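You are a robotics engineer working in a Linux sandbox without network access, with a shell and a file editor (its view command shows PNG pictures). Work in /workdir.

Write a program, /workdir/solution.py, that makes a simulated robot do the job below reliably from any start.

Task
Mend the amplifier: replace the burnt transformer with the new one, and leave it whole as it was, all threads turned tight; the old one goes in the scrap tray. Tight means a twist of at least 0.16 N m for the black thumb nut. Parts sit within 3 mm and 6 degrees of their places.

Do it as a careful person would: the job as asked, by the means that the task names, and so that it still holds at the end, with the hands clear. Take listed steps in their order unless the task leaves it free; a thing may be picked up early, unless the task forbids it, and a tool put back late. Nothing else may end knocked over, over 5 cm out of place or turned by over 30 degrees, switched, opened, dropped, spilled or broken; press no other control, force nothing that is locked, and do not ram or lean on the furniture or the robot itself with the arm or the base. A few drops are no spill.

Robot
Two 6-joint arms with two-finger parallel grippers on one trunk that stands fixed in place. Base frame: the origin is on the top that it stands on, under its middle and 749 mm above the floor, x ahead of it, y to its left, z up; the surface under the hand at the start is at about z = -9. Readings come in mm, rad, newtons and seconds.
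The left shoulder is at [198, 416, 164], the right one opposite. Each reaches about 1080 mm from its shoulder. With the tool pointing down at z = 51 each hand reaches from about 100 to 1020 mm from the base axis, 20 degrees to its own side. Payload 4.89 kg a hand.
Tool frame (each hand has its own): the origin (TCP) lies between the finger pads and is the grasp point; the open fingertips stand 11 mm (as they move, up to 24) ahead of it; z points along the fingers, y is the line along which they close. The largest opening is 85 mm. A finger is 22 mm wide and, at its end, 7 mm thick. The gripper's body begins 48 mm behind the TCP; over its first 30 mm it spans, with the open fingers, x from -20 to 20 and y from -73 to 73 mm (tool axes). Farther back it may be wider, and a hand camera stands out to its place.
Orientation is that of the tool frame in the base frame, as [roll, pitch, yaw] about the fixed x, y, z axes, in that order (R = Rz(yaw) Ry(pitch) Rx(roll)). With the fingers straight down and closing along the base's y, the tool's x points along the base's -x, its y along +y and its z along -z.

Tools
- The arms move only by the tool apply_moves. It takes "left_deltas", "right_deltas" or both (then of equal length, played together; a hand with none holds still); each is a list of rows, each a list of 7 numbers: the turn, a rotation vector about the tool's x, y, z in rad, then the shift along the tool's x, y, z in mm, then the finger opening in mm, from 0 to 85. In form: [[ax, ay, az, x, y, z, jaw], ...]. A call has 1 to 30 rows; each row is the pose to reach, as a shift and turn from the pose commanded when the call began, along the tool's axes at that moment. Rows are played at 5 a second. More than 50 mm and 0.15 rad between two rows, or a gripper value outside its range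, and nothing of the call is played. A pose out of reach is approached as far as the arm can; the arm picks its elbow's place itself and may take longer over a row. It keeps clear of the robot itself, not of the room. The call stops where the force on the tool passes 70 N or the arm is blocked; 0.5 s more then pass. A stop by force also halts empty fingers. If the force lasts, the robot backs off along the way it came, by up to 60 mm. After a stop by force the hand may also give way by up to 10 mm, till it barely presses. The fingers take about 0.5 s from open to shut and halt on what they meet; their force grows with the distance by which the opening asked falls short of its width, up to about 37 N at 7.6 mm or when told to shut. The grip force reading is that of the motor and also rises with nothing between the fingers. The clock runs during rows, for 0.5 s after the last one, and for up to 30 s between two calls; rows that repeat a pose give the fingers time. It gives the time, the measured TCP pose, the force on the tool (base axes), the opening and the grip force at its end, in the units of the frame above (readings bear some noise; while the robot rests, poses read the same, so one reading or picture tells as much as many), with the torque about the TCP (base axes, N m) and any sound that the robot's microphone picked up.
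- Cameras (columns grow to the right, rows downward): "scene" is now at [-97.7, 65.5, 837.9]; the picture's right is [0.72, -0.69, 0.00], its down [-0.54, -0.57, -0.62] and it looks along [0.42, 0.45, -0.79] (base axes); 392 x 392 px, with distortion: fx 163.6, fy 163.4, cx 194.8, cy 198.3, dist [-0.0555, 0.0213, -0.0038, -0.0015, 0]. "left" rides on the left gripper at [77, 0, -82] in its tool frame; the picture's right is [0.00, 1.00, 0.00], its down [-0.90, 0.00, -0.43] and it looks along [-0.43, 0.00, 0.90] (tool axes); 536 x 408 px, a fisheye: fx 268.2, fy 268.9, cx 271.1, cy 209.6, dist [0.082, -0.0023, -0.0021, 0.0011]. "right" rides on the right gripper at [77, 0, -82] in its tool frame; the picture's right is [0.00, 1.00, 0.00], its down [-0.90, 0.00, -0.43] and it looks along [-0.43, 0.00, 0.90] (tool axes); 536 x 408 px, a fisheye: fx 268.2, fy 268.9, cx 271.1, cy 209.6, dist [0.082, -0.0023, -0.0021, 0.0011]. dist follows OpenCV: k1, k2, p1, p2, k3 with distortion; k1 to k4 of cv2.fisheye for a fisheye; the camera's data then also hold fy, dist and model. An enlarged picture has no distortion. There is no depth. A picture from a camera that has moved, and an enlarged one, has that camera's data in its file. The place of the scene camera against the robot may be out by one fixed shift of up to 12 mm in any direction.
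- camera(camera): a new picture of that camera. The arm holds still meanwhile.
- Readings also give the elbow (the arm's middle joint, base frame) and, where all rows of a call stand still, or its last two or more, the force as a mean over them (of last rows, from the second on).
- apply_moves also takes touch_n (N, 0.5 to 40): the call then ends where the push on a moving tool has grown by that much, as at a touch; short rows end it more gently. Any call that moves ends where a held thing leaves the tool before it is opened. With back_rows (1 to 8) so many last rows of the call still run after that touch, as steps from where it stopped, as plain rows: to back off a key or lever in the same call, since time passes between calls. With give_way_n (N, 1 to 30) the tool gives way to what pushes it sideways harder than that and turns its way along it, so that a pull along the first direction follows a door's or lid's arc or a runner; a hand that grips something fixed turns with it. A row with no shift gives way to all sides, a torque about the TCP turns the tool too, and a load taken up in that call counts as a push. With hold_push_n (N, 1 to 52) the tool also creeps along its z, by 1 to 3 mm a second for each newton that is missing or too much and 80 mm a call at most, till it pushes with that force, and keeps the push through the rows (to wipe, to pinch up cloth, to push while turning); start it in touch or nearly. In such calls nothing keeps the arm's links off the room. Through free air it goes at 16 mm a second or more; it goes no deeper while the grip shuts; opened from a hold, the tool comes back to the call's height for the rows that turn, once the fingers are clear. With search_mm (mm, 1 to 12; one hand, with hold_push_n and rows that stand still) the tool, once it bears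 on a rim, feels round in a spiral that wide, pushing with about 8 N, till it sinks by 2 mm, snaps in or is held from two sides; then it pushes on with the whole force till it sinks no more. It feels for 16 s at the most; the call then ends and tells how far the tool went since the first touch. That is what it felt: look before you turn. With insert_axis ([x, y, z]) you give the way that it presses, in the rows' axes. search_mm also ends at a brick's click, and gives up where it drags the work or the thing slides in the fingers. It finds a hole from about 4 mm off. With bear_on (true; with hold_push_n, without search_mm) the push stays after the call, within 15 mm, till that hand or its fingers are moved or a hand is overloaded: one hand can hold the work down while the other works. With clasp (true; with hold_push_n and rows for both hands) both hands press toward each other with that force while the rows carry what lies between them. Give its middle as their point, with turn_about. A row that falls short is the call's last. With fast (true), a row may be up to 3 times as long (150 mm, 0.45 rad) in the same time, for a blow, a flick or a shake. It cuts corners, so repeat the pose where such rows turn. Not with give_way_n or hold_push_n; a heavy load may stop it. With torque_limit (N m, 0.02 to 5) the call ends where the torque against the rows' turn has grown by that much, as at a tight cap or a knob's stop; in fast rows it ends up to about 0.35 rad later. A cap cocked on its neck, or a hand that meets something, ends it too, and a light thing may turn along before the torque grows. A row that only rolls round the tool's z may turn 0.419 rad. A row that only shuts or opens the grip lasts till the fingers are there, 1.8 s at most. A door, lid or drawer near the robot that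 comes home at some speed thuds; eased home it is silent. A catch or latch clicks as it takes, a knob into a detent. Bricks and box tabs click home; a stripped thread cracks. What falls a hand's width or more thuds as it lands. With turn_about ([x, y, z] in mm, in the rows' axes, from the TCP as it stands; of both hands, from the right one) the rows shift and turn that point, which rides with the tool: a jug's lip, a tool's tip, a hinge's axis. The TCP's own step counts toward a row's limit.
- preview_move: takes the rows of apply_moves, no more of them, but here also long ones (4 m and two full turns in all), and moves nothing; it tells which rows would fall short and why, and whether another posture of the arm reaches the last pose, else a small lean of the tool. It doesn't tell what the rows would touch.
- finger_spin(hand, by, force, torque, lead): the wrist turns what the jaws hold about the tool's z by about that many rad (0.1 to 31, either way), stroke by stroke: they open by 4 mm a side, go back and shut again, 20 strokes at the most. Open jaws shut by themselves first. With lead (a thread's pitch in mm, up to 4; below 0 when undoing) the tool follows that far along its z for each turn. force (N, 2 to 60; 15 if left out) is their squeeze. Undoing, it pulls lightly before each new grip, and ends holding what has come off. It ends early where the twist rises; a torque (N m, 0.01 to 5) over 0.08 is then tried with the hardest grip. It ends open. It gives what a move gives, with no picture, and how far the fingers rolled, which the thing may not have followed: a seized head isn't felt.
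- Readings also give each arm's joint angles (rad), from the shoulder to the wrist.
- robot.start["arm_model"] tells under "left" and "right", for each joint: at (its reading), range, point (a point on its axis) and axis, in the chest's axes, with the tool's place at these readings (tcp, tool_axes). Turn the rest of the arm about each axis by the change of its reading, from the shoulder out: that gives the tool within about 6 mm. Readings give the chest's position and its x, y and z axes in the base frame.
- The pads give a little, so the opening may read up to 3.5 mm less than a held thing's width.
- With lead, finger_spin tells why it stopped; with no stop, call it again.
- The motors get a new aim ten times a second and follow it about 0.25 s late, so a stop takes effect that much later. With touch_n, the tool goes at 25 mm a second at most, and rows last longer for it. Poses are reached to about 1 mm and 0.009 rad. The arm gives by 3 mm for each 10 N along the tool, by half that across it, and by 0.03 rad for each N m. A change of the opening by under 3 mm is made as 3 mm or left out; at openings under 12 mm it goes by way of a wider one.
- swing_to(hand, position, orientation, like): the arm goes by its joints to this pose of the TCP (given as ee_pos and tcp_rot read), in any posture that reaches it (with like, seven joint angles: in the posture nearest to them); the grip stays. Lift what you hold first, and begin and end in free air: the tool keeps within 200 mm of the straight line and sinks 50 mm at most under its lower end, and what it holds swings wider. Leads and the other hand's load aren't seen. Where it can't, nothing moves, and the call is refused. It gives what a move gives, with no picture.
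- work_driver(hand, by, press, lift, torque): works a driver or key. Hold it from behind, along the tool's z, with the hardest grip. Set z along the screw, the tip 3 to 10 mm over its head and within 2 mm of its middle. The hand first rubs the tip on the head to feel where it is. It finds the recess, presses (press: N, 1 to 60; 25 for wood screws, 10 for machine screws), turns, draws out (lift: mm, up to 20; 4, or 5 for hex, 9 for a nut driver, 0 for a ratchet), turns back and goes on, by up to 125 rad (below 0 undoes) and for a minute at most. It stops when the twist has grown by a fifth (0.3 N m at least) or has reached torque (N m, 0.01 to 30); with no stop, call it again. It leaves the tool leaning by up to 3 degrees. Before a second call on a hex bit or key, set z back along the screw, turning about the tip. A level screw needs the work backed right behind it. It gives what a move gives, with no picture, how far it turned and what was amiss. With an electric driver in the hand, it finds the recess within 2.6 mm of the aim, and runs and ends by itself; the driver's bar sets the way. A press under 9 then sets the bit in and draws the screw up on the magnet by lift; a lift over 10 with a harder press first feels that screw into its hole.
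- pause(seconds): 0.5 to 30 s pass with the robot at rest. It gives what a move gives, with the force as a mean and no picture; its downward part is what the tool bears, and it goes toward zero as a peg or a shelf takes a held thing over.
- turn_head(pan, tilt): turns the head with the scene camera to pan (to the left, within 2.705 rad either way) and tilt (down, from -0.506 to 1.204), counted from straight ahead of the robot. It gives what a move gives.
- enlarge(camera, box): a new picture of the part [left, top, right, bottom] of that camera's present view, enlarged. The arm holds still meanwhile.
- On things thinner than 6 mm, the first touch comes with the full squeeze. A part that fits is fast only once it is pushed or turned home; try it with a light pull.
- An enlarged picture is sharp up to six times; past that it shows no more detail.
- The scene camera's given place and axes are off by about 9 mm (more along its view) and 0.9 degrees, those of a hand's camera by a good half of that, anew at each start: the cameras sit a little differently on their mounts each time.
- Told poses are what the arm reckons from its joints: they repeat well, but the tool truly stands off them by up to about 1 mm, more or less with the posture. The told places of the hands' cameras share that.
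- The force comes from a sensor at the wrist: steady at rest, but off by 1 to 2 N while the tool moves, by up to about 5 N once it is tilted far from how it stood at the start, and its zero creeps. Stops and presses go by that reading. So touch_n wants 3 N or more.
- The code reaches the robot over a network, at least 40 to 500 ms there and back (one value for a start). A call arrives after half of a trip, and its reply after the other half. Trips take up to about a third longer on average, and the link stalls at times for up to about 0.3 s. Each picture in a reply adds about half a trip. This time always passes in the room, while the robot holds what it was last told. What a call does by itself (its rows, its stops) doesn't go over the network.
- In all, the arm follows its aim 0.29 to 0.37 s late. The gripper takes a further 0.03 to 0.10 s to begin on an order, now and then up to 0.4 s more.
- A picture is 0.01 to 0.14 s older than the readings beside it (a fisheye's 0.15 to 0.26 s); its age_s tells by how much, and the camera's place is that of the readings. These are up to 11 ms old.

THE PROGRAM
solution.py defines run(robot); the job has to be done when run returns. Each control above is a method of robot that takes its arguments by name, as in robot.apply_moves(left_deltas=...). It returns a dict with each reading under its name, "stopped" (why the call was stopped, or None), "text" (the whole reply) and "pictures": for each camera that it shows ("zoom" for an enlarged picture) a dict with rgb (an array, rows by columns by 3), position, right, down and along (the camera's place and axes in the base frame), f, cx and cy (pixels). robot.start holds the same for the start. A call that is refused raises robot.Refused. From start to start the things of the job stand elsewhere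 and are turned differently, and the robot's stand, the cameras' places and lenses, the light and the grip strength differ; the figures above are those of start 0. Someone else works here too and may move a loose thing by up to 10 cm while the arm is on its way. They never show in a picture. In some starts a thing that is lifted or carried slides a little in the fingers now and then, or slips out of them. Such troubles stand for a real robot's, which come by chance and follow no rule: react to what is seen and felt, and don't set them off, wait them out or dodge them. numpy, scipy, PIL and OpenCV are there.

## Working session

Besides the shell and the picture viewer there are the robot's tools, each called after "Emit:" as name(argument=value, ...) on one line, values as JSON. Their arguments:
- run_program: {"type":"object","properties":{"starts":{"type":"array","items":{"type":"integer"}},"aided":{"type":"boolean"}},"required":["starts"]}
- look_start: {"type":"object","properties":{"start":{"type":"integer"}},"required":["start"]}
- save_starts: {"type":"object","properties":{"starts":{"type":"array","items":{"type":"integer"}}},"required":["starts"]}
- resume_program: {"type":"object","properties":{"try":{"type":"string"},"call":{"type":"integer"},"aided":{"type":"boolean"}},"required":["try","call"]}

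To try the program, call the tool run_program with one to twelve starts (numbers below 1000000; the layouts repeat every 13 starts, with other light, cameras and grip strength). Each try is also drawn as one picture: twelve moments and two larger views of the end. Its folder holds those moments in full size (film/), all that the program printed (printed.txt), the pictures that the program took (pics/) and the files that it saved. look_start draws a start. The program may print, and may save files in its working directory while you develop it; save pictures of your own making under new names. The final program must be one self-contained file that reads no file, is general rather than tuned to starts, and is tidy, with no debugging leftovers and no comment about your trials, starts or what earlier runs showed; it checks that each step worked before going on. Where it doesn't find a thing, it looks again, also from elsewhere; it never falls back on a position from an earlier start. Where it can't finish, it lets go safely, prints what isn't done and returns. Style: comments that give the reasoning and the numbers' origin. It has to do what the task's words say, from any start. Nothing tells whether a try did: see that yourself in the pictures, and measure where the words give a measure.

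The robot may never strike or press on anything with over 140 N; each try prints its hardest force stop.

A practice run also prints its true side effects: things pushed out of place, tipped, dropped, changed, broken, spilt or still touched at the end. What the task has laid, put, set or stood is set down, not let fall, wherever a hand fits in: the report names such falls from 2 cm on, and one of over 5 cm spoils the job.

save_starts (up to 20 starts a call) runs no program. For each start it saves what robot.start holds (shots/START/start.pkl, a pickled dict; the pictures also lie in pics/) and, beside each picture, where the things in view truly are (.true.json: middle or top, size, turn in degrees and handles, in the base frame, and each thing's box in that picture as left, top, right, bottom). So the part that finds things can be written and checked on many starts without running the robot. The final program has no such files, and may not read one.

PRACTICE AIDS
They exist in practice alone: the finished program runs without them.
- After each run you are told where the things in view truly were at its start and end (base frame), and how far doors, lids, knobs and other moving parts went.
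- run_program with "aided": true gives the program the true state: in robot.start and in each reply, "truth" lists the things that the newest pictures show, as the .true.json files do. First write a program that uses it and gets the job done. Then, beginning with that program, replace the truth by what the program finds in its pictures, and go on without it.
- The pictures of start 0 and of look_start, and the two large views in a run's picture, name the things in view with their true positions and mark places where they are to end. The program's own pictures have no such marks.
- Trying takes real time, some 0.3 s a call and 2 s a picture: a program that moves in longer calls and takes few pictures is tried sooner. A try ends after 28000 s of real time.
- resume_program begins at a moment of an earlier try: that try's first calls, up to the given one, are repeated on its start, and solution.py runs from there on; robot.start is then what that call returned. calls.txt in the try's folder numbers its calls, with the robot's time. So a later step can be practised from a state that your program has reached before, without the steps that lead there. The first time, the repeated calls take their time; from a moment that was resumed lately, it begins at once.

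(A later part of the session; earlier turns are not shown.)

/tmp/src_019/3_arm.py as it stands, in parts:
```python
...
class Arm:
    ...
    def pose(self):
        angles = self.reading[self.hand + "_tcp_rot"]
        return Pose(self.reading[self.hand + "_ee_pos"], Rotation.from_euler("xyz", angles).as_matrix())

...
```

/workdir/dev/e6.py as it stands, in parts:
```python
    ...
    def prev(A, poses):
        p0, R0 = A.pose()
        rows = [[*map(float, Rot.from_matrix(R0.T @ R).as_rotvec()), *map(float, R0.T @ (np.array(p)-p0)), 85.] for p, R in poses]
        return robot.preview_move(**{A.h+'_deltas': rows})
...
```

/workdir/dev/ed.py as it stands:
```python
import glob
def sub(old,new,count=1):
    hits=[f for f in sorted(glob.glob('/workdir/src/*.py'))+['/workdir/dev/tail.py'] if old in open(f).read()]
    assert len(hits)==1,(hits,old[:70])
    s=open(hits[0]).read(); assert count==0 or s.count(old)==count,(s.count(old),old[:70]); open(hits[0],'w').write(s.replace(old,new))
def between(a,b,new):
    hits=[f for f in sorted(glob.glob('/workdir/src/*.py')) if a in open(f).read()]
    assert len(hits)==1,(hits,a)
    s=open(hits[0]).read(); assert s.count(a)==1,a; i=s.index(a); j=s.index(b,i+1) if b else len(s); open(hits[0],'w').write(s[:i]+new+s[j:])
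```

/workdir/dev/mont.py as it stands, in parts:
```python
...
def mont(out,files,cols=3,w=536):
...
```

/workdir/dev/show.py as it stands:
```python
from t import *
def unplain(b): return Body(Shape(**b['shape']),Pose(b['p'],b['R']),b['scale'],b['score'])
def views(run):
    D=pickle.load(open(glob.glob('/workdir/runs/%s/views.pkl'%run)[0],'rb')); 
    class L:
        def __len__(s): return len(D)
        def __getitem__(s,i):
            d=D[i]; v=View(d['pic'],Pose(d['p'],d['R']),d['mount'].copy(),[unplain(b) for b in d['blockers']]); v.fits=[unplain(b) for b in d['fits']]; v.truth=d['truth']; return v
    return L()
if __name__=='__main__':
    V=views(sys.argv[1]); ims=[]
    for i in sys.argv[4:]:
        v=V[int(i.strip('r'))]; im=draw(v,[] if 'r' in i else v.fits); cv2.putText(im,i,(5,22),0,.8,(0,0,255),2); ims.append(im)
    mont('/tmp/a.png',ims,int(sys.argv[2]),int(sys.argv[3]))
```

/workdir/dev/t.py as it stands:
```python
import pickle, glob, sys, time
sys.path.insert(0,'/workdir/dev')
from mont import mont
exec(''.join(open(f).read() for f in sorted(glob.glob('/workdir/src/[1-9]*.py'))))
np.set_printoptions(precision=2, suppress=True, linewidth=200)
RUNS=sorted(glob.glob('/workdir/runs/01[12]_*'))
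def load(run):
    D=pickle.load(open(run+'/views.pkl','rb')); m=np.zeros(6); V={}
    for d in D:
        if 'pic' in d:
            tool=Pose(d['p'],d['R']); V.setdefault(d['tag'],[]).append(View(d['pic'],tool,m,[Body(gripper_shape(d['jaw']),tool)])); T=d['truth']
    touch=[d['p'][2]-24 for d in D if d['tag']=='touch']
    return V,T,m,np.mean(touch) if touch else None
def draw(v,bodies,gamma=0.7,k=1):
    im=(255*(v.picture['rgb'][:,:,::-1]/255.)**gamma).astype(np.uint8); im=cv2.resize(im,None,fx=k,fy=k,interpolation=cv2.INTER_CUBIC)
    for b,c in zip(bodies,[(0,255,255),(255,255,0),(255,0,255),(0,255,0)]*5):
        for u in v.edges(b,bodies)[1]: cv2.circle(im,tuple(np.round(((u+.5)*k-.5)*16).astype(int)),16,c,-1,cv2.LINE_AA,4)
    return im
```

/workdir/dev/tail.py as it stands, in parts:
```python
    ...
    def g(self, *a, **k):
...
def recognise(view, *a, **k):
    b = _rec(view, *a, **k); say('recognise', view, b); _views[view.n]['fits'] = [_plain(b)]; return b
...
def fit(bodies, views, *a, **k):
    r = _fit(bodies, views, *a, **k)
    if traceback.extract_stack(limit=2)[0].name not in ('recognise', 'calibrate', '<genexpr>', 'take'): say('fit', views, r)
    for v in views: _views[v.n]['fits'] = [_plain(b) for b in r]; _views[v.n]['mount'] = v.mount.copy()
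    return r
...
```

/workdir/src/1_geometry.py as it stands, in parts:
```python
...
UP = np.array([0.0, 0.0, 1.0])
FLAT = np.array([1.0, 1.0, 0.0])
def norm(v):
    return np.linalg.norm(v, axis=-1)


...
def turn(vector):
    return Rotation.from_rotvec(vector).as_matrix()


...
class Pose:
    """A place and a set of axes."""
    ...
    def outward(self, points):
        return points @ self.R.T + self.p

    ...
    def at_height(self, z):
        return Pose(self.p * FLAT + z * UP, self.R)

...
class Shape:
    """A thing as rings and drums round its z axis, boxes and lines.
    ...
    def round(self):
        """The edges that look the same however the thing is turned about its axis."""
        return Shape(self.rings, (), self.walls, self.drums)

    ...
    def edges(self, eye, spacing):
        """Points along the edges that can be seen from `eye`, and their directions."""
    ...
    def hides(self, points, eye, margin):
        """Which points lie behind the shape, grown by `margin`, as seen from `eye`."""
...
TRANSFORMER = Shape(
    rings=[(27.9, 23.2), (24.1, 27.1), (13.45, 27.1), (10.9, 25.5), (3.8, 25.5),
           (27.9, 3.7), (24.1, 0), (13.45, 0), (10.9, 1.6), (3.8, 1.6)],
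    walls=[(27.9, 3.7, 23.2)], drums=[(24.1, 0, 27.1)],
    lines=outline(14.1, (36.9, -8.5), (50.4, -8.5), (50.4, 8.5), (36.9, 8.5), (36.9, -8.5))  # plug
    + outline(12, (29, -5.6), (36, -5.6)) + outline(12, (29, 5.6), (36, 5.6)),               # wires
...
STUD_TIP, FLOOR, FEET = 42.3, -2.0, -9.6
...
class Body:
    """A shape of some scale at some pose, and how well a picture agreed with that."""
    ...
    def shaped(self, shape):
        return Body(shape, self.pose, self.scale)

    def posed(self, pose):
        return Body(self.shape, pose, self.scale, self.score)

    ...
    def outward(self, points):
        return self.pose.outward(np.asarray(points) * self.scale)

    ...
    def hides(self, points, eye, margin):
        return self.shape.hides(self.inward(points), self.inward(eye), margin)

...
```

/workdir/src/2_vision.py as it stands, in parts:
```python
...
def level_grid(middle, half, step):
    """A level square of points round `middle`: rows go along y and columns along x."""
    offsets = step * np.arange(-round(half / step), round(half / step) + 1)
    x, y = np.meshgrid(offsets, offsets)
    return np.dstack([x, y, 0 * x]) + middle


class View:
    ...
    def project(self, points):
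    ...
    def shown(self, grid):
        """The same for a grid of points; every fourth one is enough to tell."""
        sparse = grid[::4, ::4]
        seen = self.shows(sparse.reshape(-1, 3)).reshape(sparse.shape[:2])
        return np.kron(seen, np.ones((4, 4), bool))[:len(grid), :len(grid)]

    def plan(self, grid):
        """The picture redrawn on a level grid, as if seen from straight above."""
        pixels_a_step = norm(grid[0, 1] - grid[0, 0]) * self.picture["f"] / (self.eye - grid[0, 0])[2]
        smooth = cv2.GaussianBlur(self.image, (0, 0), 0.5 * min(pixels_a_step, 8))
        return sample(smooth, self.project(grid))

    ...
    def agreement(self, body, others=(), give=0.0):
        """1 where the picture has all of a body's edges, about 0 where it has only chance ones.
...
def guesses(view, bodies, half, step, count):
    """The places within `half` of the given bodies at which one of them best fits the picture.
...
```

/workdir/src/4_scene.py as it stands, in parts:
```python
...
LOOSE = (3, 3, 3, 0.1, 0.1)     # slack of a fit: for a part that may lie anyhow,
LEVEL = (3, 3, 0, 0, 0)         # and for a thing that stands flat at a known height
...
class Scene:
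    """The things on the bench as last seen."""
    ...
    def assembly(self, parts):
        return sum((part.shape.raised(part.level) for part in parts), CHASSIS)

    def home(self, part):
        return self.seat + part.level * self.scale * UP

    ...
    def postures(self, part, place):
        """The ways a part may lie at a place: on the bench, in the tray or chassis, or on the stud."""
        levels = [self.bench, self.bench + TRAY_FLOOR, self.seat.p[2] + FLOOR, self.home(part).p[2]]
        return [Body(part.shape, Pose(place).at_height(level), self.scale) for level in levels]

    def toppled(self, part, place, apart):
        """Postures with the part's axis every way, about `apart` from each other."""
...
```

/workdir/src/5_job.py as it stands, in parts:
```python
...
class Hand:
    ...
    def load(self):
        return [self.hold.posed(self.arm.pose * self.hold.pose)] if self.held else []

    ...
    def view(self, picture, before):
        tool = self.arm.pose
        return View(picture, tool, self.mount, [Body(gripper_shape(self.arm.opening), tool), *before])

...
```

Emit:
run_program(starts=[117,118,119,120,121,122,123,124], aided=true)

```text
start 117: the program ran to its end; ended at 492 s after 257 calls; force stops 0; side effects: none; picture: runs/021_start117/film.png
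truly, at the start (base frame, mm): amplifier chassis middle [290.0, 542.0, 17.0], turned -123.0 degrees; new transformer middle [226.0, 273.0, 5.0], turned 106.0 degrees; clamp disc middle [326.0, 582.0, 32.0], turned -123.0 degrees; black thumb nut middle [326.0, 582.0, 44.0], turned 154.0 degrees; burnt transformer middle [320.0, 573.0, 14.0], turned -123.0 degrees; scrap tray top [343.0, 117.0, -5.0], turned 105.0 degrees; scrap tray middle [343.0, 117.0, 3.0], turned -75.0 degrees; amplifier leaflet middle [572.0, 341.0, 116.0], turned -80.0 degrees
truly, at the end (base frame, mm): amplifier chassis middle [290.0, 542.0, 17.0], turned -123.0 degrees; new transformer middle [319.0, 545.0, 21.0], turned -179.0 degrees; clamp disc middle [296.0, 637.0, 3.0], turned -120.0 degrees; black thumb nut middle [362.0, 523.0, 6.0], turned 32.0 degrees; burnt transformer middle [408.0, 506.0, 15.0], turned -115.0 degrees; scrap tray top [343.0, 117.0, -5.0], turned 105.0 degrees; amplifier leaflet middle [572.0, 341.0, 116.0], turned -80.0 degrees; dimmer switch middle [334.0, -481.0, 20.0], turned -75.0 degrees
The amplifier is mended and the burnt transformer is in the scrap tray.

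start 118: the program ran to its end; ended at 351 s after 140 calls; force stops 0; side effects: none; picture: runs/021_start118/film.png
truly, at the start (base frame, mm): amplifier chassis middle [527.0, 436.0, 22.0], turned -116.0 degrees; new transformer middle [425.0, 289.0, 10.0], turned 139.0 degrees; clamp disc middle [556.0, 478.0, 36.0], turned -116.0 degrees; black thumb nut middle [556.0, 478.0, 47.0], turned -116.0 degrees; burnt transformer middle [552.0, 468.0, 19.0], turned -116.0 degrees; scrap tray top [206.0, 94.0, 1.0], turned 62.0 degrees; amplifier leaflet middle [583.0, 80.0, 127.0], turned -132.0 degrees; scrap tray middle [206.0, 94.0, 10.0], turned -118.0 degrees
truly, at the end (base frame, mm): amplifier chassis middle [527.0, 436.0, 22.0], turned -116.0 degrees; new transformer middle [425.0, 289.0, 10.0], turned 139.0 degrees; clamp disc middle [556.0, 478.0, 36.0], turned -117.0 degrees; black thumb nut middle [601.0, 435.0, 11.0], turned -79.0 degrees; burnt transformer middle [552.0, 468.0, 19.0], turned -116.0 degrees; scrap tray top [206.0, 94.0, 1.0], turned 62.0 degrees; amplifier leaflet middle [583.0, 80.0, 127.0], turned -132.0 degrees
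Stopped: the clamp disc slipped out of the fingers. Not done: collect.

start 119: the program ran to its end; ended at 514 s after 270 calls; force stops 0; side effects: none; picture: runs/021_start119/film.png
truly, at the start (base frame, mm): amplifier chassis middle [286.0, 495.0, 23.0], turned -72.0 degrees; new transformer middle [179.0, 273.0, 11.0], turned 28.0 degrees; clamp disc middle [277.0, 548.0, 39.0], turned -72.0 degrees; black thumb nut middle [277.0, 548.0, 50.0], turned -72.0 degrees; burnt transformer middle [281.0, 537.0, 21.0], turned -72.0 degrees; scrap tray top [169.0, 104.0, 1.0], turned 90.0 degrees; amplifier leaflet middle [552.0, 371.0, 129.0], turned -93.0 degrees; scrap tray middle [169.0, 104.0, 9.0], turned -90.0 degrees
truly, at the end (base frame, mm): amplifier chassis middle [286.0, 494.0, 23.0], turned -71.0 degrees; new transformer middle [336.0, 443.0, 50.0], turned 76.0 degrees; clamp disc middle [336.0, 527.0, 10.0], turned -147.0 degrees; black thumb nut middle [210.0, 575.0, 12.0], turned 43.0 degrees; burnt transformer middle [240.0, 641.0, 11.0], turned -107.0 degrees; scrap tray top [169.0, 104.0, 1.0], turned 90.0 degrees; amplifier leaflet middle [552.0, 371.0, 129.0], turned -93.0 degrees; dimmer switch middle [242.0, -465.0, 26.0], turned -80.0 degrees; scrap tray middle [169.0, 104.0, 9.0], turned -90.0 degrees; blue battery middle [242.0, -540.0, 15.0], turned -84.0 degrees
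The amplifier is mended and the burnt transformer is in the scrap tray.

start 120: the program ran to its end; ended at 465 s after 238 calls; force stops 0; side effects: none; picture: runs/021_start120/film.png
truly, at the start (base frame, mm): amplifier chassis middle [202.0, 623.0, 25.0], turned -84.0 degrees; new transformer middle [454.0, 556.0, 12.0], turned 124.0 degrees; clamp disc middle [205.0, 680.0, 41.0], turned -84.0 degrees; black thumb nut middle [205.0, 680.0, 54.0], turned 29.0 degrees; burnt transformer middle [206.0, 668.0, 22.0], turned -84.0 degrees; scrap tray top [152.0, 202.0, 2.0], turned 96.0 degrees; amplifier leaflet middle [614.0, 334.0, 127.0], turned -96.0 degrees
truly, at the end (base frame, mm): amplifier chassis middle [202.0, 623.0, 25.0], turned -84.0 degrees; new transformer middle [165.0, 617.0, 33.0], turned 135.0 degrees; clamp disc middle [246.0, 723.0, 11.0], turned -81.0 degrees; black thumb nut middle [154.0, 617.0, 13.0], turned 92.0 degrees; burnt transformer middle [326.0, 663.0, 23.0], turned -96.0 degrees; scrap tray top [152.0, 202.0, 2.0], turned 96.0 degrees; dimmer switch middle [251.0, -394.0, 26.0], turned -85.0 degrees; blue battery middle [245.0, -469.0, 15.0], turned -89.0 degrees; lantern deck middle [366.0, -514.0, 17.0], turned -80.0 degrees; blue battery middle [239.0, -539.0, 15.0], turned 77.0 degrees
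The amplifier is mended and the burnt transformer is in the scrap tray.

start 121: the program ran to its end; ended at 470 s after 235 calls; force stops 0; side effects: none; picture: runs/021_start121/film.png
truly, at the start (base frame, mm): amplifier chassis middle [475.0, 475.0, 24.0], turned -139.0 degrees; new transformer middle [397.0, 250.0, 11.0], turned -98.0 degrees; clamp disc middle [522.0, 504.0, 39.0], turned -139.0 degrees; black thumb nut middle [522.0, 504.0, 50.0], turned -139.0 degrees; burnt transformer middle [513.0, 497.0, 21.0], turned -139.0 degrees; scrap tray top [287.0, 124.0, 1.0], turned 37.0 degrees; amplifier leaflet middle [589.0, 164.0, 123.0], turned -134.0 degrees; scrap tray middle [287.0, 124.0, 9.0], turned -143.0 degrees
truly, at the end (base frame, mm): amplifier chassis middle [475.0, 475.0, 24.0], turned -139.0 degrees; new transformer middle [504.0, 459.0, 26.0], turned -103.0 degrees; clamp disc middle [463.0, 545.0, 26.0], turned -135.0 degrees; black thumb nut middle [584.0, 478.0, 12.0], turned 150.0 degrees; burnt transformer middle [584.0, 559.0, 17.0], turned -130.0 degrees; scrap tray top [287.0, 124.0, 1.0], turned 37.0 degrees; amplifier leaflet middle [589.0, 164.0, 123.0], turned -134.0 degrees
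The amplifier is mended and the burnt transformer is in the scrap tray.

start 122: the program ran to its end; ended at 518 s after 271 calls; force stops 0; side effects: none; picture: runs/021_start122/film.png
truly, at the start (base frame, mm): amplifier chassis middle [458.0, 522.0, 25.0], turned -87.0 degrees; new transformer middle [229.0, 356.0, 12.0], turned -88.0 degrees; clamp disc middle [464.0, 579.0, 41.0], turned -87.0 degrees; black thumb nut middle [464.0, 579.0, 54.0], turned 94.0 degrees; burnt transformer middle [465.0, 568.0, 22.0], turned -87.0 degrees; scrap tray top [282.0, 122.0, 2.0], turned -135.0 degrees; amplifier leaflet middle [591.0, 167.0, 127.0], turned -134.0 degrees; scrap tray middle [282.0, 122.0, 10.0], turned 45.0 degrees
truly, at the end (base frame, mm): amplifier chassis middle [458.0, 522.0, 25.0], turned -87.0 degrees; new transformer middle [491.0, 505.0, 45.0], turned -13.0 degrees; clamp disc middle [496.0, 656.0, 15.0], turned -81.0 degrees; black thumb nut middle [431.0, 529.0, 13.0], turned 97.0 degrees; burnt transformer middle [442.0, 666.0, 22.0], turned -113.0 degrees; scrap tray top [282.0, 122.0, 2.0], turned -135.0 degrees; amplifier leaflet middle [591.0, 167.0, 127.0], turned -134.0 degrees
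The amplifier is mended and the burnt transformer is in the scrap tray.

start 123: the program ran to its end; ended at 452 s after 255 calls; force stops 0; side effects: none; picture: runs/021_start123/film.png
truly, at the start (base frame, mm): amplifier chassis middle [293.0, 590.0, 18.0], turned -145.0 degrees; new transformer middle [286.0, 331.0, 5.0], turned 111.0 degrees; clamp disc middle [342.0, 615.0, 33.0], turned -145.0 degrees; black thumb nut middle [342.0, 615.0, 45.0], turned 13.0 degrees; burnt transformer middle [333.0, 608.0, 15.0], turned -145.0 degrees; scrap tray top [258.0, 160.0, -5.0], turned 88.0 degrees; amplifier leaflet middle [562.0, 297.0, 119.0], turned -84.0 degrees; scrap tray middle [258.0, 160.0, 4.0], turned -92.0 degrees
truly, at the end (base frame, mm): amplifier chassis middle [293.0, 590.0, 18.0], turned -145.0 degrees; new transformer middle [292.0, 552.0, 34.0], turned 178.0 degrees; clamp disc middle [263.0, 607.0, 6.0], turned -129.0 degrees; black thumb nut middle [395.0, 615.0, 6.0], turned -70.0 degrees; burnt transformer middle [398.0, 527.0, 19.0], turned -153.0 degrees; scrap tray top [258.0, 160.0, -5.0], turned 88.0 degrees; amplifier leaflet middle [562.0, 297.0, 119.0], turned -84.0 degrees; dimmer switch middle [206.0, -442.0, 17.0], turned -86.0 degrees; blue battery middle [198.0, -517.0, 8.0], turned -90.0 degrees
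The amplifier is mended and the burnt transformer is in the scrap tray.

start 124: the program ran to its end; ended at 386 s after 233 calls; force stops 0; side effects: none; picture: runs/021_start124/film.png
truly, at the start (base frame, mm): amplifier chassis middle [484.0, 511.0, 25.0], turned 163.0 degrees; new transformer middle [383.0, 280.0, 12.0], turned -46.0 degrees; clamp disc middle [536.0, 486.0, 42.0], turned 163.0 degrees; black thumb nut middle [536.0, 486.0, 55.0], turned 24.0 degrees; burnt transformer middle [525.0, 489.0, 23.0], turned 163.0 degrees; scrap tray top [246.0, 80.0, 2.0], turned 24.0 degrees; amplifier leaflet middle [641.0, 166.0, 123.0], turned -137.0 degrees; scrap tray middle [246.0, 80.0, 10.0], turned -156.0 degrees
truly, at the end (base frame, mm): amplifier chassis middle [484.0, 511.0, 25.0], turned 163.0 degrees; new transformer middle [506.0, 533.0, 26.0], turned -7.0 degrees; clamp disc middle [563.0, 547.0, 25.0], turned 163.0 degrees; black thumb nut middle [511.0, 424.0, 13.0], turned 148.0 degrees; burnt transformer middle [618.0, 457.0, 18.0], turned 156.0 degrees; scrap tray top [246.0, 80.0, 2.0], turned 24.0 degrees; amplifier leaflet middle [641.0, 166.0, 123.0], turned -137.0 degrees
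The amplifier is mended and the burnt transformer is in the scrap tray.
```

```bash
cd /workdir && cat > dev/drops.py <<'E'
from show import *
NAMES={'thumb nut':('nut','black thumb nut'),'clamp disc':('disc','clamp disc'),'burnt transformer':('old','burnt transformer'),'new transformer':('new','new transformer')}
def cases(batch='021'):
    for run in sorted(glob.glob('/workdir/runs/%s_*'%batch)):
        name=run.split('/')[-1]; D=pickle.load(open(run+'/views.pkl','rb')); V=views(name)
        for i,d in enumerate(D):
            if d.get('tag')!='over': continue
            if d['part']=='ref': ref=(V[i],Pose(*d['seat'])); continue
            sc=Scene(np.array([60,420,0.])); sc.scale=d['scale']; sc.bench=d['bench']; sc.seat=Pose(*d['seat']); sc.stack=[p for p in sc.parts if p.name in d['stack']]
            for p in sc.stack: p.pose=sc.home(p)
            key,tn=NAMES[d['part']]; T=D[i+3]['truth'][tn]
            yield dict(name=name[-3:]+key,sc=sc,part=getattr(sc,key),ref=ref,over=V[i],wide=V[i+1],close=[V[i+2],V[i+3],V[i+4]],c=np.array(T['centre'],float),tilt=T['tilt'],T=T)
if __name__=='__main__':
    C=sorted(cases(),key=lambda c:c['name'][3:]); ims=[]
    for c in C:
        im=draw(c['close'][0],[]); h,w=im.shape[:2]; im=cv2.resize(im,(300,300)); cv2.putText(im,'%s t%d'%(c['name'],c['tilt']),(3,22),0,.8,(0,0,255),2); ims.append(im)
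    mont('/tmp/a.png',ims,8,200)
E
./py dev/drops.py
```

```text
(no output)
```

View /tmp/a.png

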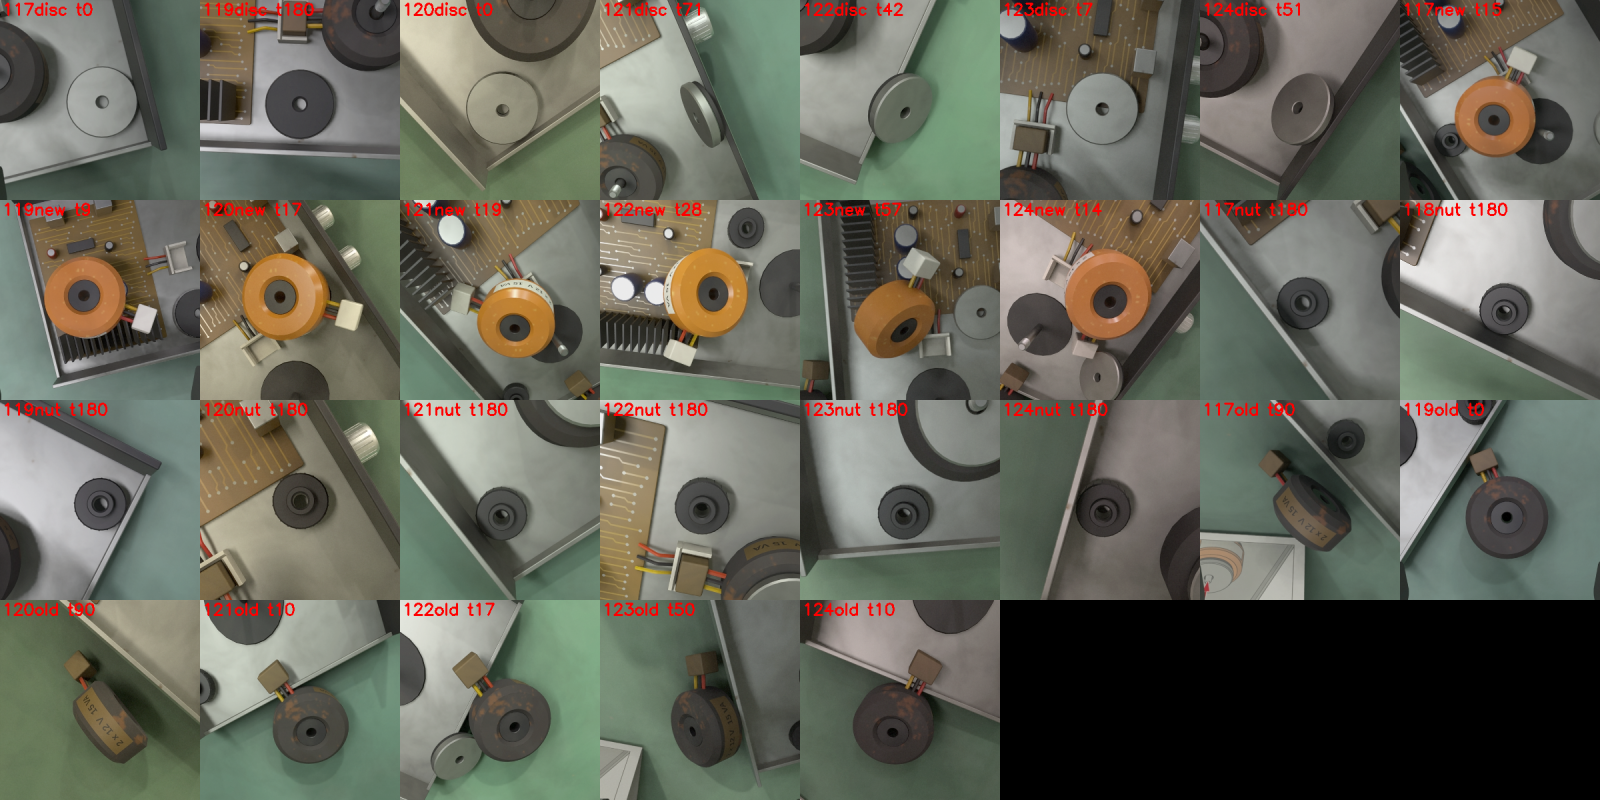

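```bash
cd /workdir && ./py - <<'E'
from drops import *
from scipy.ndimage import maximum_filter
C=list(cases()); FL=turn([np.pi,0,0])
def scan(c,shape,rs,zs):
    sc=c['sc']; p=c['part']; z=sc.seat.p[2]+FLOOR*sc.scale+p.height*sc.scale
    b=recognise(c['close'][0],[Body(shape,Pose(c['c'],FL).at_height(z),sc.scale)],5,LEVEL)
    b,=fit([b],c['close'],(3,3,3,0,0,0)); print(c['name'],'q%.2f dz %.1f'%(b.score,b.pose.p[2]-z),end='; ')
    M=np.zeros((len(zs),len(rs)))
    for i,zz in enumerate(zs):
        for j,r in enumerate(rs):
            M[i,j]=np.mean([v.agreement(b.shaped(Shape(rings=[(r,zz)]))) for v in c['close']])
    return M
def peaks(M,rs,zs):
    print([(round(rs[j],1),round(zs[i],1),round(M[i,j],2)) for i,j in zip(*np.nonzero((M==maximum_filter(M,(7,3)))&(M>0.4)))])
rs=np.arange(2.6,13.5,0.2); zs=np.arange(-1,7,0.4)
M=np.mean([scan(c,Shape(rings=[(12.7,12.8),(12.7,5.5),(11.8,4.7)],walls=[(12.7,5.5,12.8)]),rs,zs) for c in C if 'nut' in c['name']][:5],0); peaks(M,rs,zs)
rs=np.r_[np.arange(2.6,6,.2),np.arange(17.6,22,0.2)]; zs=np.arange(-1,5,0.4)
c=[c for c in C if c['name']=='119disc'][0]; M=scan(c,Shape(rings=[(21.2,7.7),(3.6,0),(21.2,3.7)],walls=[(21.2,3.7,7.7)]),rs,zs); peaks(M,rs,zs)
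def crop(c,k,r):
    v=c['close'][k]; u=v.project(c['c']).astype(int); im=draw(v,[]); return cv2.resize(im[max(u[1]-r,0):u[1]+r,u[0]-r:u[0]+r],(400,400),interpolation=cv2.INTER_CUBIC)
D={c['name']:c for c in C}
mont('/tmp/a.png',[crop(D['122nut'],1,100),crop(D['119disc'],1,120),crop(D['121disc'],1,120),crop(D['122disc'],1,120)],4,380)
E
```

```text
117nut q0.78 dz 0.6; 118nut q0.78 dz 0.8; 119nut q0.79 dz 0.8; 120nut q0.78 dz 0.6; 121nut q0.75 dz 0.3; 122nut q0.80 dz 0.4; 123nut q0.79 dz 0.8; 124nut q0.69 dz 0.9; [(np.float64(5.8), np.float64(0.6), np.float64(0.68)), (np.float64(4.2), np.float64(1.0), np.float64(0.65)), (np.float64(6.4), np.float64(1.4), np.float64(0.6)), (np.float64(3.4), np.float64(1.8), np.float64(0.56)), (np.float64(6.6), np.float64(3.4), np.float64(0.55)), (np.float64(11.8), np.float64(4.6), np.float64(0.72)), (np.float64(12.6), np.float64(5.4), np.float64(0.71)), (np.float64(4.2), np.float64(5.8), np.float64(0.51)), (np.float64(6.0), np.float64(6.2), np.float64(0.58))]
119disc q0.71 dz -0.2; [(np.float64(4.8), np.float64(-0.2), np.float64(0.63)), (np.float64(20.0), np.float64(0.2), np.float64(0.78)), (np.float64(20.6), np.float64(0.6), np.float64(0.83)), (np.float64(3.4), np.float64(1.4), np.float64(0.5)), (np.float64(3.8), np.float64(2.2), np.float64(0.5)), (np.float64(4.8), np.float64(3.0), np.float64(0.55))]
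```

View /tmp/a.png

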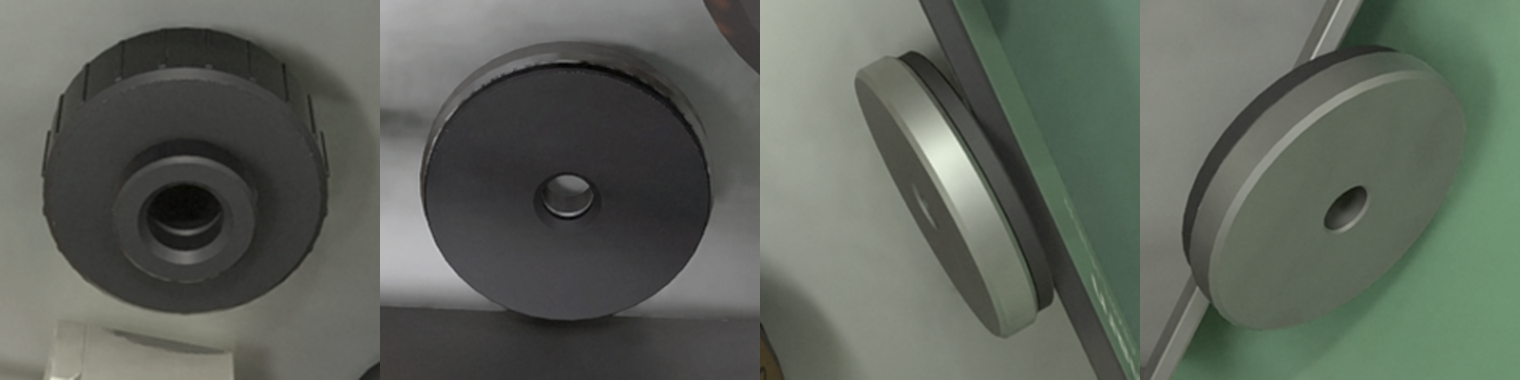

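```bash
cd /workdir && ./py - <<'E'
from ed import *
between('NUT = Shape(','TRANSFORMER = Shape','''NUT = Shape(rings=[(12.7, 12.8), (11.8, 13.7), (3.3, 13.7), (12.7, 5.5), (11.8, 4.7), (6.4, 4.7), (6.1, 0), (4.2, 0)],
            walls=[(12.7, 5.5, 12.8), (6.4, 0.6, 4.7)], drums=[(11.8, 4.7, 13.7), (5.8, 0, 0.6)])
DISC = Shape(rings=[(21.2, 7.7), (20.4, 8.7), (3.6, 8.7), (21.2, 3.7), (20.3, 0), (4.8, 0)],
             walls=[(21.2, 3.7, 7.7)], drums=[(20.4, 7.7, 8.7), (20.3, 0, 3.7)])
''')
E
cat > dev/lead.py <<'E'
from drops import *
def changes(sc,part,view,ref,seat0):
    local=level_grid(np.array([45,0,8.]),170,1.5)
    now,then=(v.plan(s.outward(local)) for v,s in ((view,sc.seat),(ref,seat0)))
    grid=sc.seat.outward(local); pts=grid.reshape(-1,3)
    ok=view.shown(grid)
    now=now-np.median((now-then)[ok],0)
    k=np.ones((3,3))
    d=np.maximum(now-cv2.dilate(then,k),cv2.erode(then,k)-now).max(2)
    for b in [Body(TRANSFORMER,sc.seat,sc.scale)]+c['others']: ok&=~b.hides(pts,view.eye,2).reshape(ok.shape)
    d=np.clip(d/0.3,0,1)*ok
    s=cv2.GaussianBlur(d.astype(np.float32),(0,0),part.width/4/1.5); out=[]
    for _ in range(3):
        _,m,_,cell=cv2.minMaxLoc(s); out.append((m,grid[cell[1],cell[0]])); cv2.circle(s,cell,int(part.width/1.5),0,-1)
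    return d,out
ims=[];prev=[]
for c in cases():
    if 'nut' in c['name']: prev=[]
    c['others']=list(prev); d,out=changes(c['sc'],c['part'],c['over'],*c['ref']); p=c['part']
    prev.append(Body(Shape(drums=[(p.width/2+12*p.keyed,-5,5)]),Pose(c['c']),c['sc'].scale))
    print(c['name'],' '.join('%.2f/%.0f'%(m,norm((q-c['c'])*FLAT)) for m,q in out),end=' | ')
    if c['name'] in('120disc','124disc','121disc','124nut'): ims+= [cv2.resize(draw(c['over'],[]),(400,400)),cv2.resize(cv2.cvtColor((d*255).astype(np.uint8),8),(400,400))]
mont('/tmp/a.png',ims,4,300)
E
./py dev/lead.py
```

```text
117nut 0.93/3 0.20/24 0.12/22 | 117disc 0.29/5 0.15/137 0.04/102 | 117old 0.92/9 0.35/64 0.29/48 | 117new 0.71/17 0.35/110 0.28/40 | 118nut 0.93/3 0.62/22 0.14/23 | 119nut 0.92/2 0.08/24 0.07/24 | 119disc 0.91/4 0.07/38 0.04/38 | 119old 0.98/20 0.56/36 0.21/48 | 119new 0.89/16 0.47/40 0.30/50 | 120nut 0.97/2 0.15/22 0.13/25 | 120disc 0.25/17 0.14/27 0.13/130 | 120old 0.96/17 0.49/64 0.48/40 | 120new 0.82/23 0.63/34 0.38/177 | 121nut 0.95/3 0.50/21 0.18/22 | 121disc 0.59/3 0.21/154 0.09/117 | 121old 0.98/17 0.41/38 0.21/52 | 121new 0.76/10 0.22/182 0.19/77 | 122nut 0.96/3 0.12/22 0.11/22 | 122disc 0.69/8 0.29/35 0.10/46 | 122old 0.97/39 0.81/18 0.23/72 | 122new 0.96/4 0.43/59 0.30/200 | 123nut 0.94/2 0.08/26 0.07/22 | 123disc 0.74/9 0.17/31 0.09/122 | 123old 0.92/14 0.41/41 0.40/68 | 123new 0.94/5 0.56/186 0.44/152 | 124nut 0.97/4 0.20/26 0.15/21 | 124disc 0.55/17 0.29/27 0.17/129 | 124old 0.98/18 0.43/38 0.25/51 | 124new 0.96/11 0.22/57 0.20/59 | 
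```

```bash
cd /workdir && nproc && cat > dev/post.py <<'E'
import os; os.environ['OMP_NUM_THREADS']=os.environ['OPENBLAS_NUM_THREADS']='1'
from drops import *
from multiprocessing import Pool
cv2.setNumThreads(1)
C=list(cases()); 
def job(i):
    c=C[i]; sc,p=c['sc'],c['part']; out=c['name']+' t%d:'%c['tilt']
    for v in (c['over'],c['close'][2]):
        v.blockers+= [Body(sc.assembly(sc.stack),sc.seat,sc.scale)]
        place=c['c']+[6,-5,0]; post=sc.postures(p,place)[2:3]+sc.toppled(p,place,0.25)
        if v is not c['over']: post=[b.posed(b.pose+(c['c'][2]+3-b.outward(p.height/2*UP)[2])*UP) for b in post]
        else: post=[b.posed(b.pose+4*UP) for b in post]
        step=max(p.width/30,1.0); G=guesses(v,post,28,step,1)[:14]
        F=[fit([g.shaped(p.shape.round())],[v],(*LOOSE,0),reach=1+1.5*step)[0] for g in G]
        n=np.array([len(v.edges(b)[0]) for b in F]); q=np.array([b.score for b in F])
        good=[abs(np.degrees(b.pose.tilt)-c['tilt'])<10 or (p is not sc.nut and abs(180-np.degrees(b.pose.tilt)-c['tilt'])<10) for b in F]
        good=np.array(good)&np.array([norm((b.outward(p.height/2*UP)-c['c'])*FLAT)<6+12*p.keyed for b in F])
        f=lambda k:'%s t%d q%.2f n%d'%('ok' if good[k] else 'BAD',np.degrees(F[k].pose.tilt),q[k],n[k])
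        out+='  [r%s] %s%s'%(np.argmax(good) if good.any() else '-',f(np.argmax(q)),'' if np.argmax(q)==np.argmax((q-.35)*n) else ' /E '+f(np.argmax((q-.35)*n)))
    return out
with Pool(8) as P: print('\n'.join(sorted(P.map(job,range(len(C))),key=lambda s:s[3:6])))
E
time ./py dev/post.py
```

```text
2
117disc t0:  [r0] ok t170 q0.86 n268 /E ok t178 q0.84 n285  [r0] ok t5 q0.89 n231
119disc t180:  [r0] BAD t13 q0.93 n281 /E ok t2 q0.93 n284  [r0] ok t174 q0.88 n266
120disc t0:  [r0] ok t176 q0.91 n273 /E ok t4 q0.90 n286  [r0] ok t6 q0.88 n238
121disc t71:  [r1] ok t71 q0.66 n296  [r4] ok t110 q0.59 n285
122disc t42:  [r1] ok t42 q0.73 n310  [r1] ok t42 q0.86 n319
123disc t7:  [r0] ok t13 q0.92 n238 /E ok t175 q0.89 n287  [r0] ok t4 q0.89 n255 /E ok t4 q0.89 n258
124disc t51:  [r0] ok t46 q0.84 n298  [r0] ok t51 q0.85 n296
117new t15:  [r0] ok t14 q0.90 n517  [r0] ok t15 q0.89 n509
119new t9:  [r1] ok t9 q0.87 n519  [r0] ok t170 q0.88 n458
120new t17:  [r0] ok t16 q0.88 n517  [r0] ok t17 q0.90 n510
121new t19:  [r0] ok t161 q0.85 n522  [r0] ok t161 q0.90 n507
122new t28:  [r0] ok t27 q0.86 n502 /E ok t151 q0.86 n505  [r0] ok t27 q0.88 n502
123new t57:  [r0] ok t122 q0.78 n508  [r0] ok t57 q0.77 n504 /E ok t122 q0.77 n509
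124new t14:  [r0] ok t14 q0.85 n521  [r0] ok t165 q0.85 n459
117nut t180:  [r1] ok t173 q0.77 n260 /E BAD t166 q0.76 n278  [r3] ok t179 q0.88 n221
118nut t180:  [r6] ok t177 q0.81 n274  [r0] ok t178 q0.91 n209 /E ok t178 q0.90 n211
119nut t180:  [r10] ok t171 q0.82 n254  [r9] ok t178 q0.89 n221
120nut t180:  [r12] ok t171 q0.76 n262  [r-] BAD t3 q0.86 n174 /E BAD t5 q0.85 n184
121nut t180:  [r1] ok t175 q0.73 n232 /E BAD t166 q0.69 n295  [r0] ok t178 q0.89 n227
122nut t180:  [r-] BAD t2 q0.87 n196  [r12] ok t178 q0.88 n225
123nut t180:  [r8] BAD t8 q0.82 n215 /E ok t171 q0.79 n263  [r12] ok t178 q0.88 n211
124nut t180:  [r6] BAD t4 q0.74 n186 /E BAD t169 q0.71 n286  [r2] ok t179 q0.87 n210
117old t90:  [r1] ok t82 q0.59 n524  [r0] ok t90 q0.66 n287
119old t0:  [r0] ok t179 q0.78 n447  [r0] ok t179 q0.90 n417
120old t90:  [r4] ok t98 q0.51 n521  [r0] ok t89 q0.66 n284
121old t10:  [r0] ok t170 q0.78 n500  [r0] ok t9 q0.82 n446
122old t17:  [r0] ok t162 q0.75 n481  [r1] ok t17 q0.80 n500
123old t50:  [r5] BAD t99 q0.65 n538  [r0] ok t50 q0.71 n478 /E ok t129 q0.70 n481
124old t10:  [r0] ok t170 q0.77 n493  [r0] ok t9 q0.76 n443
real	0m41.036s
user	1m15.221s
sys	0m1.672s
```

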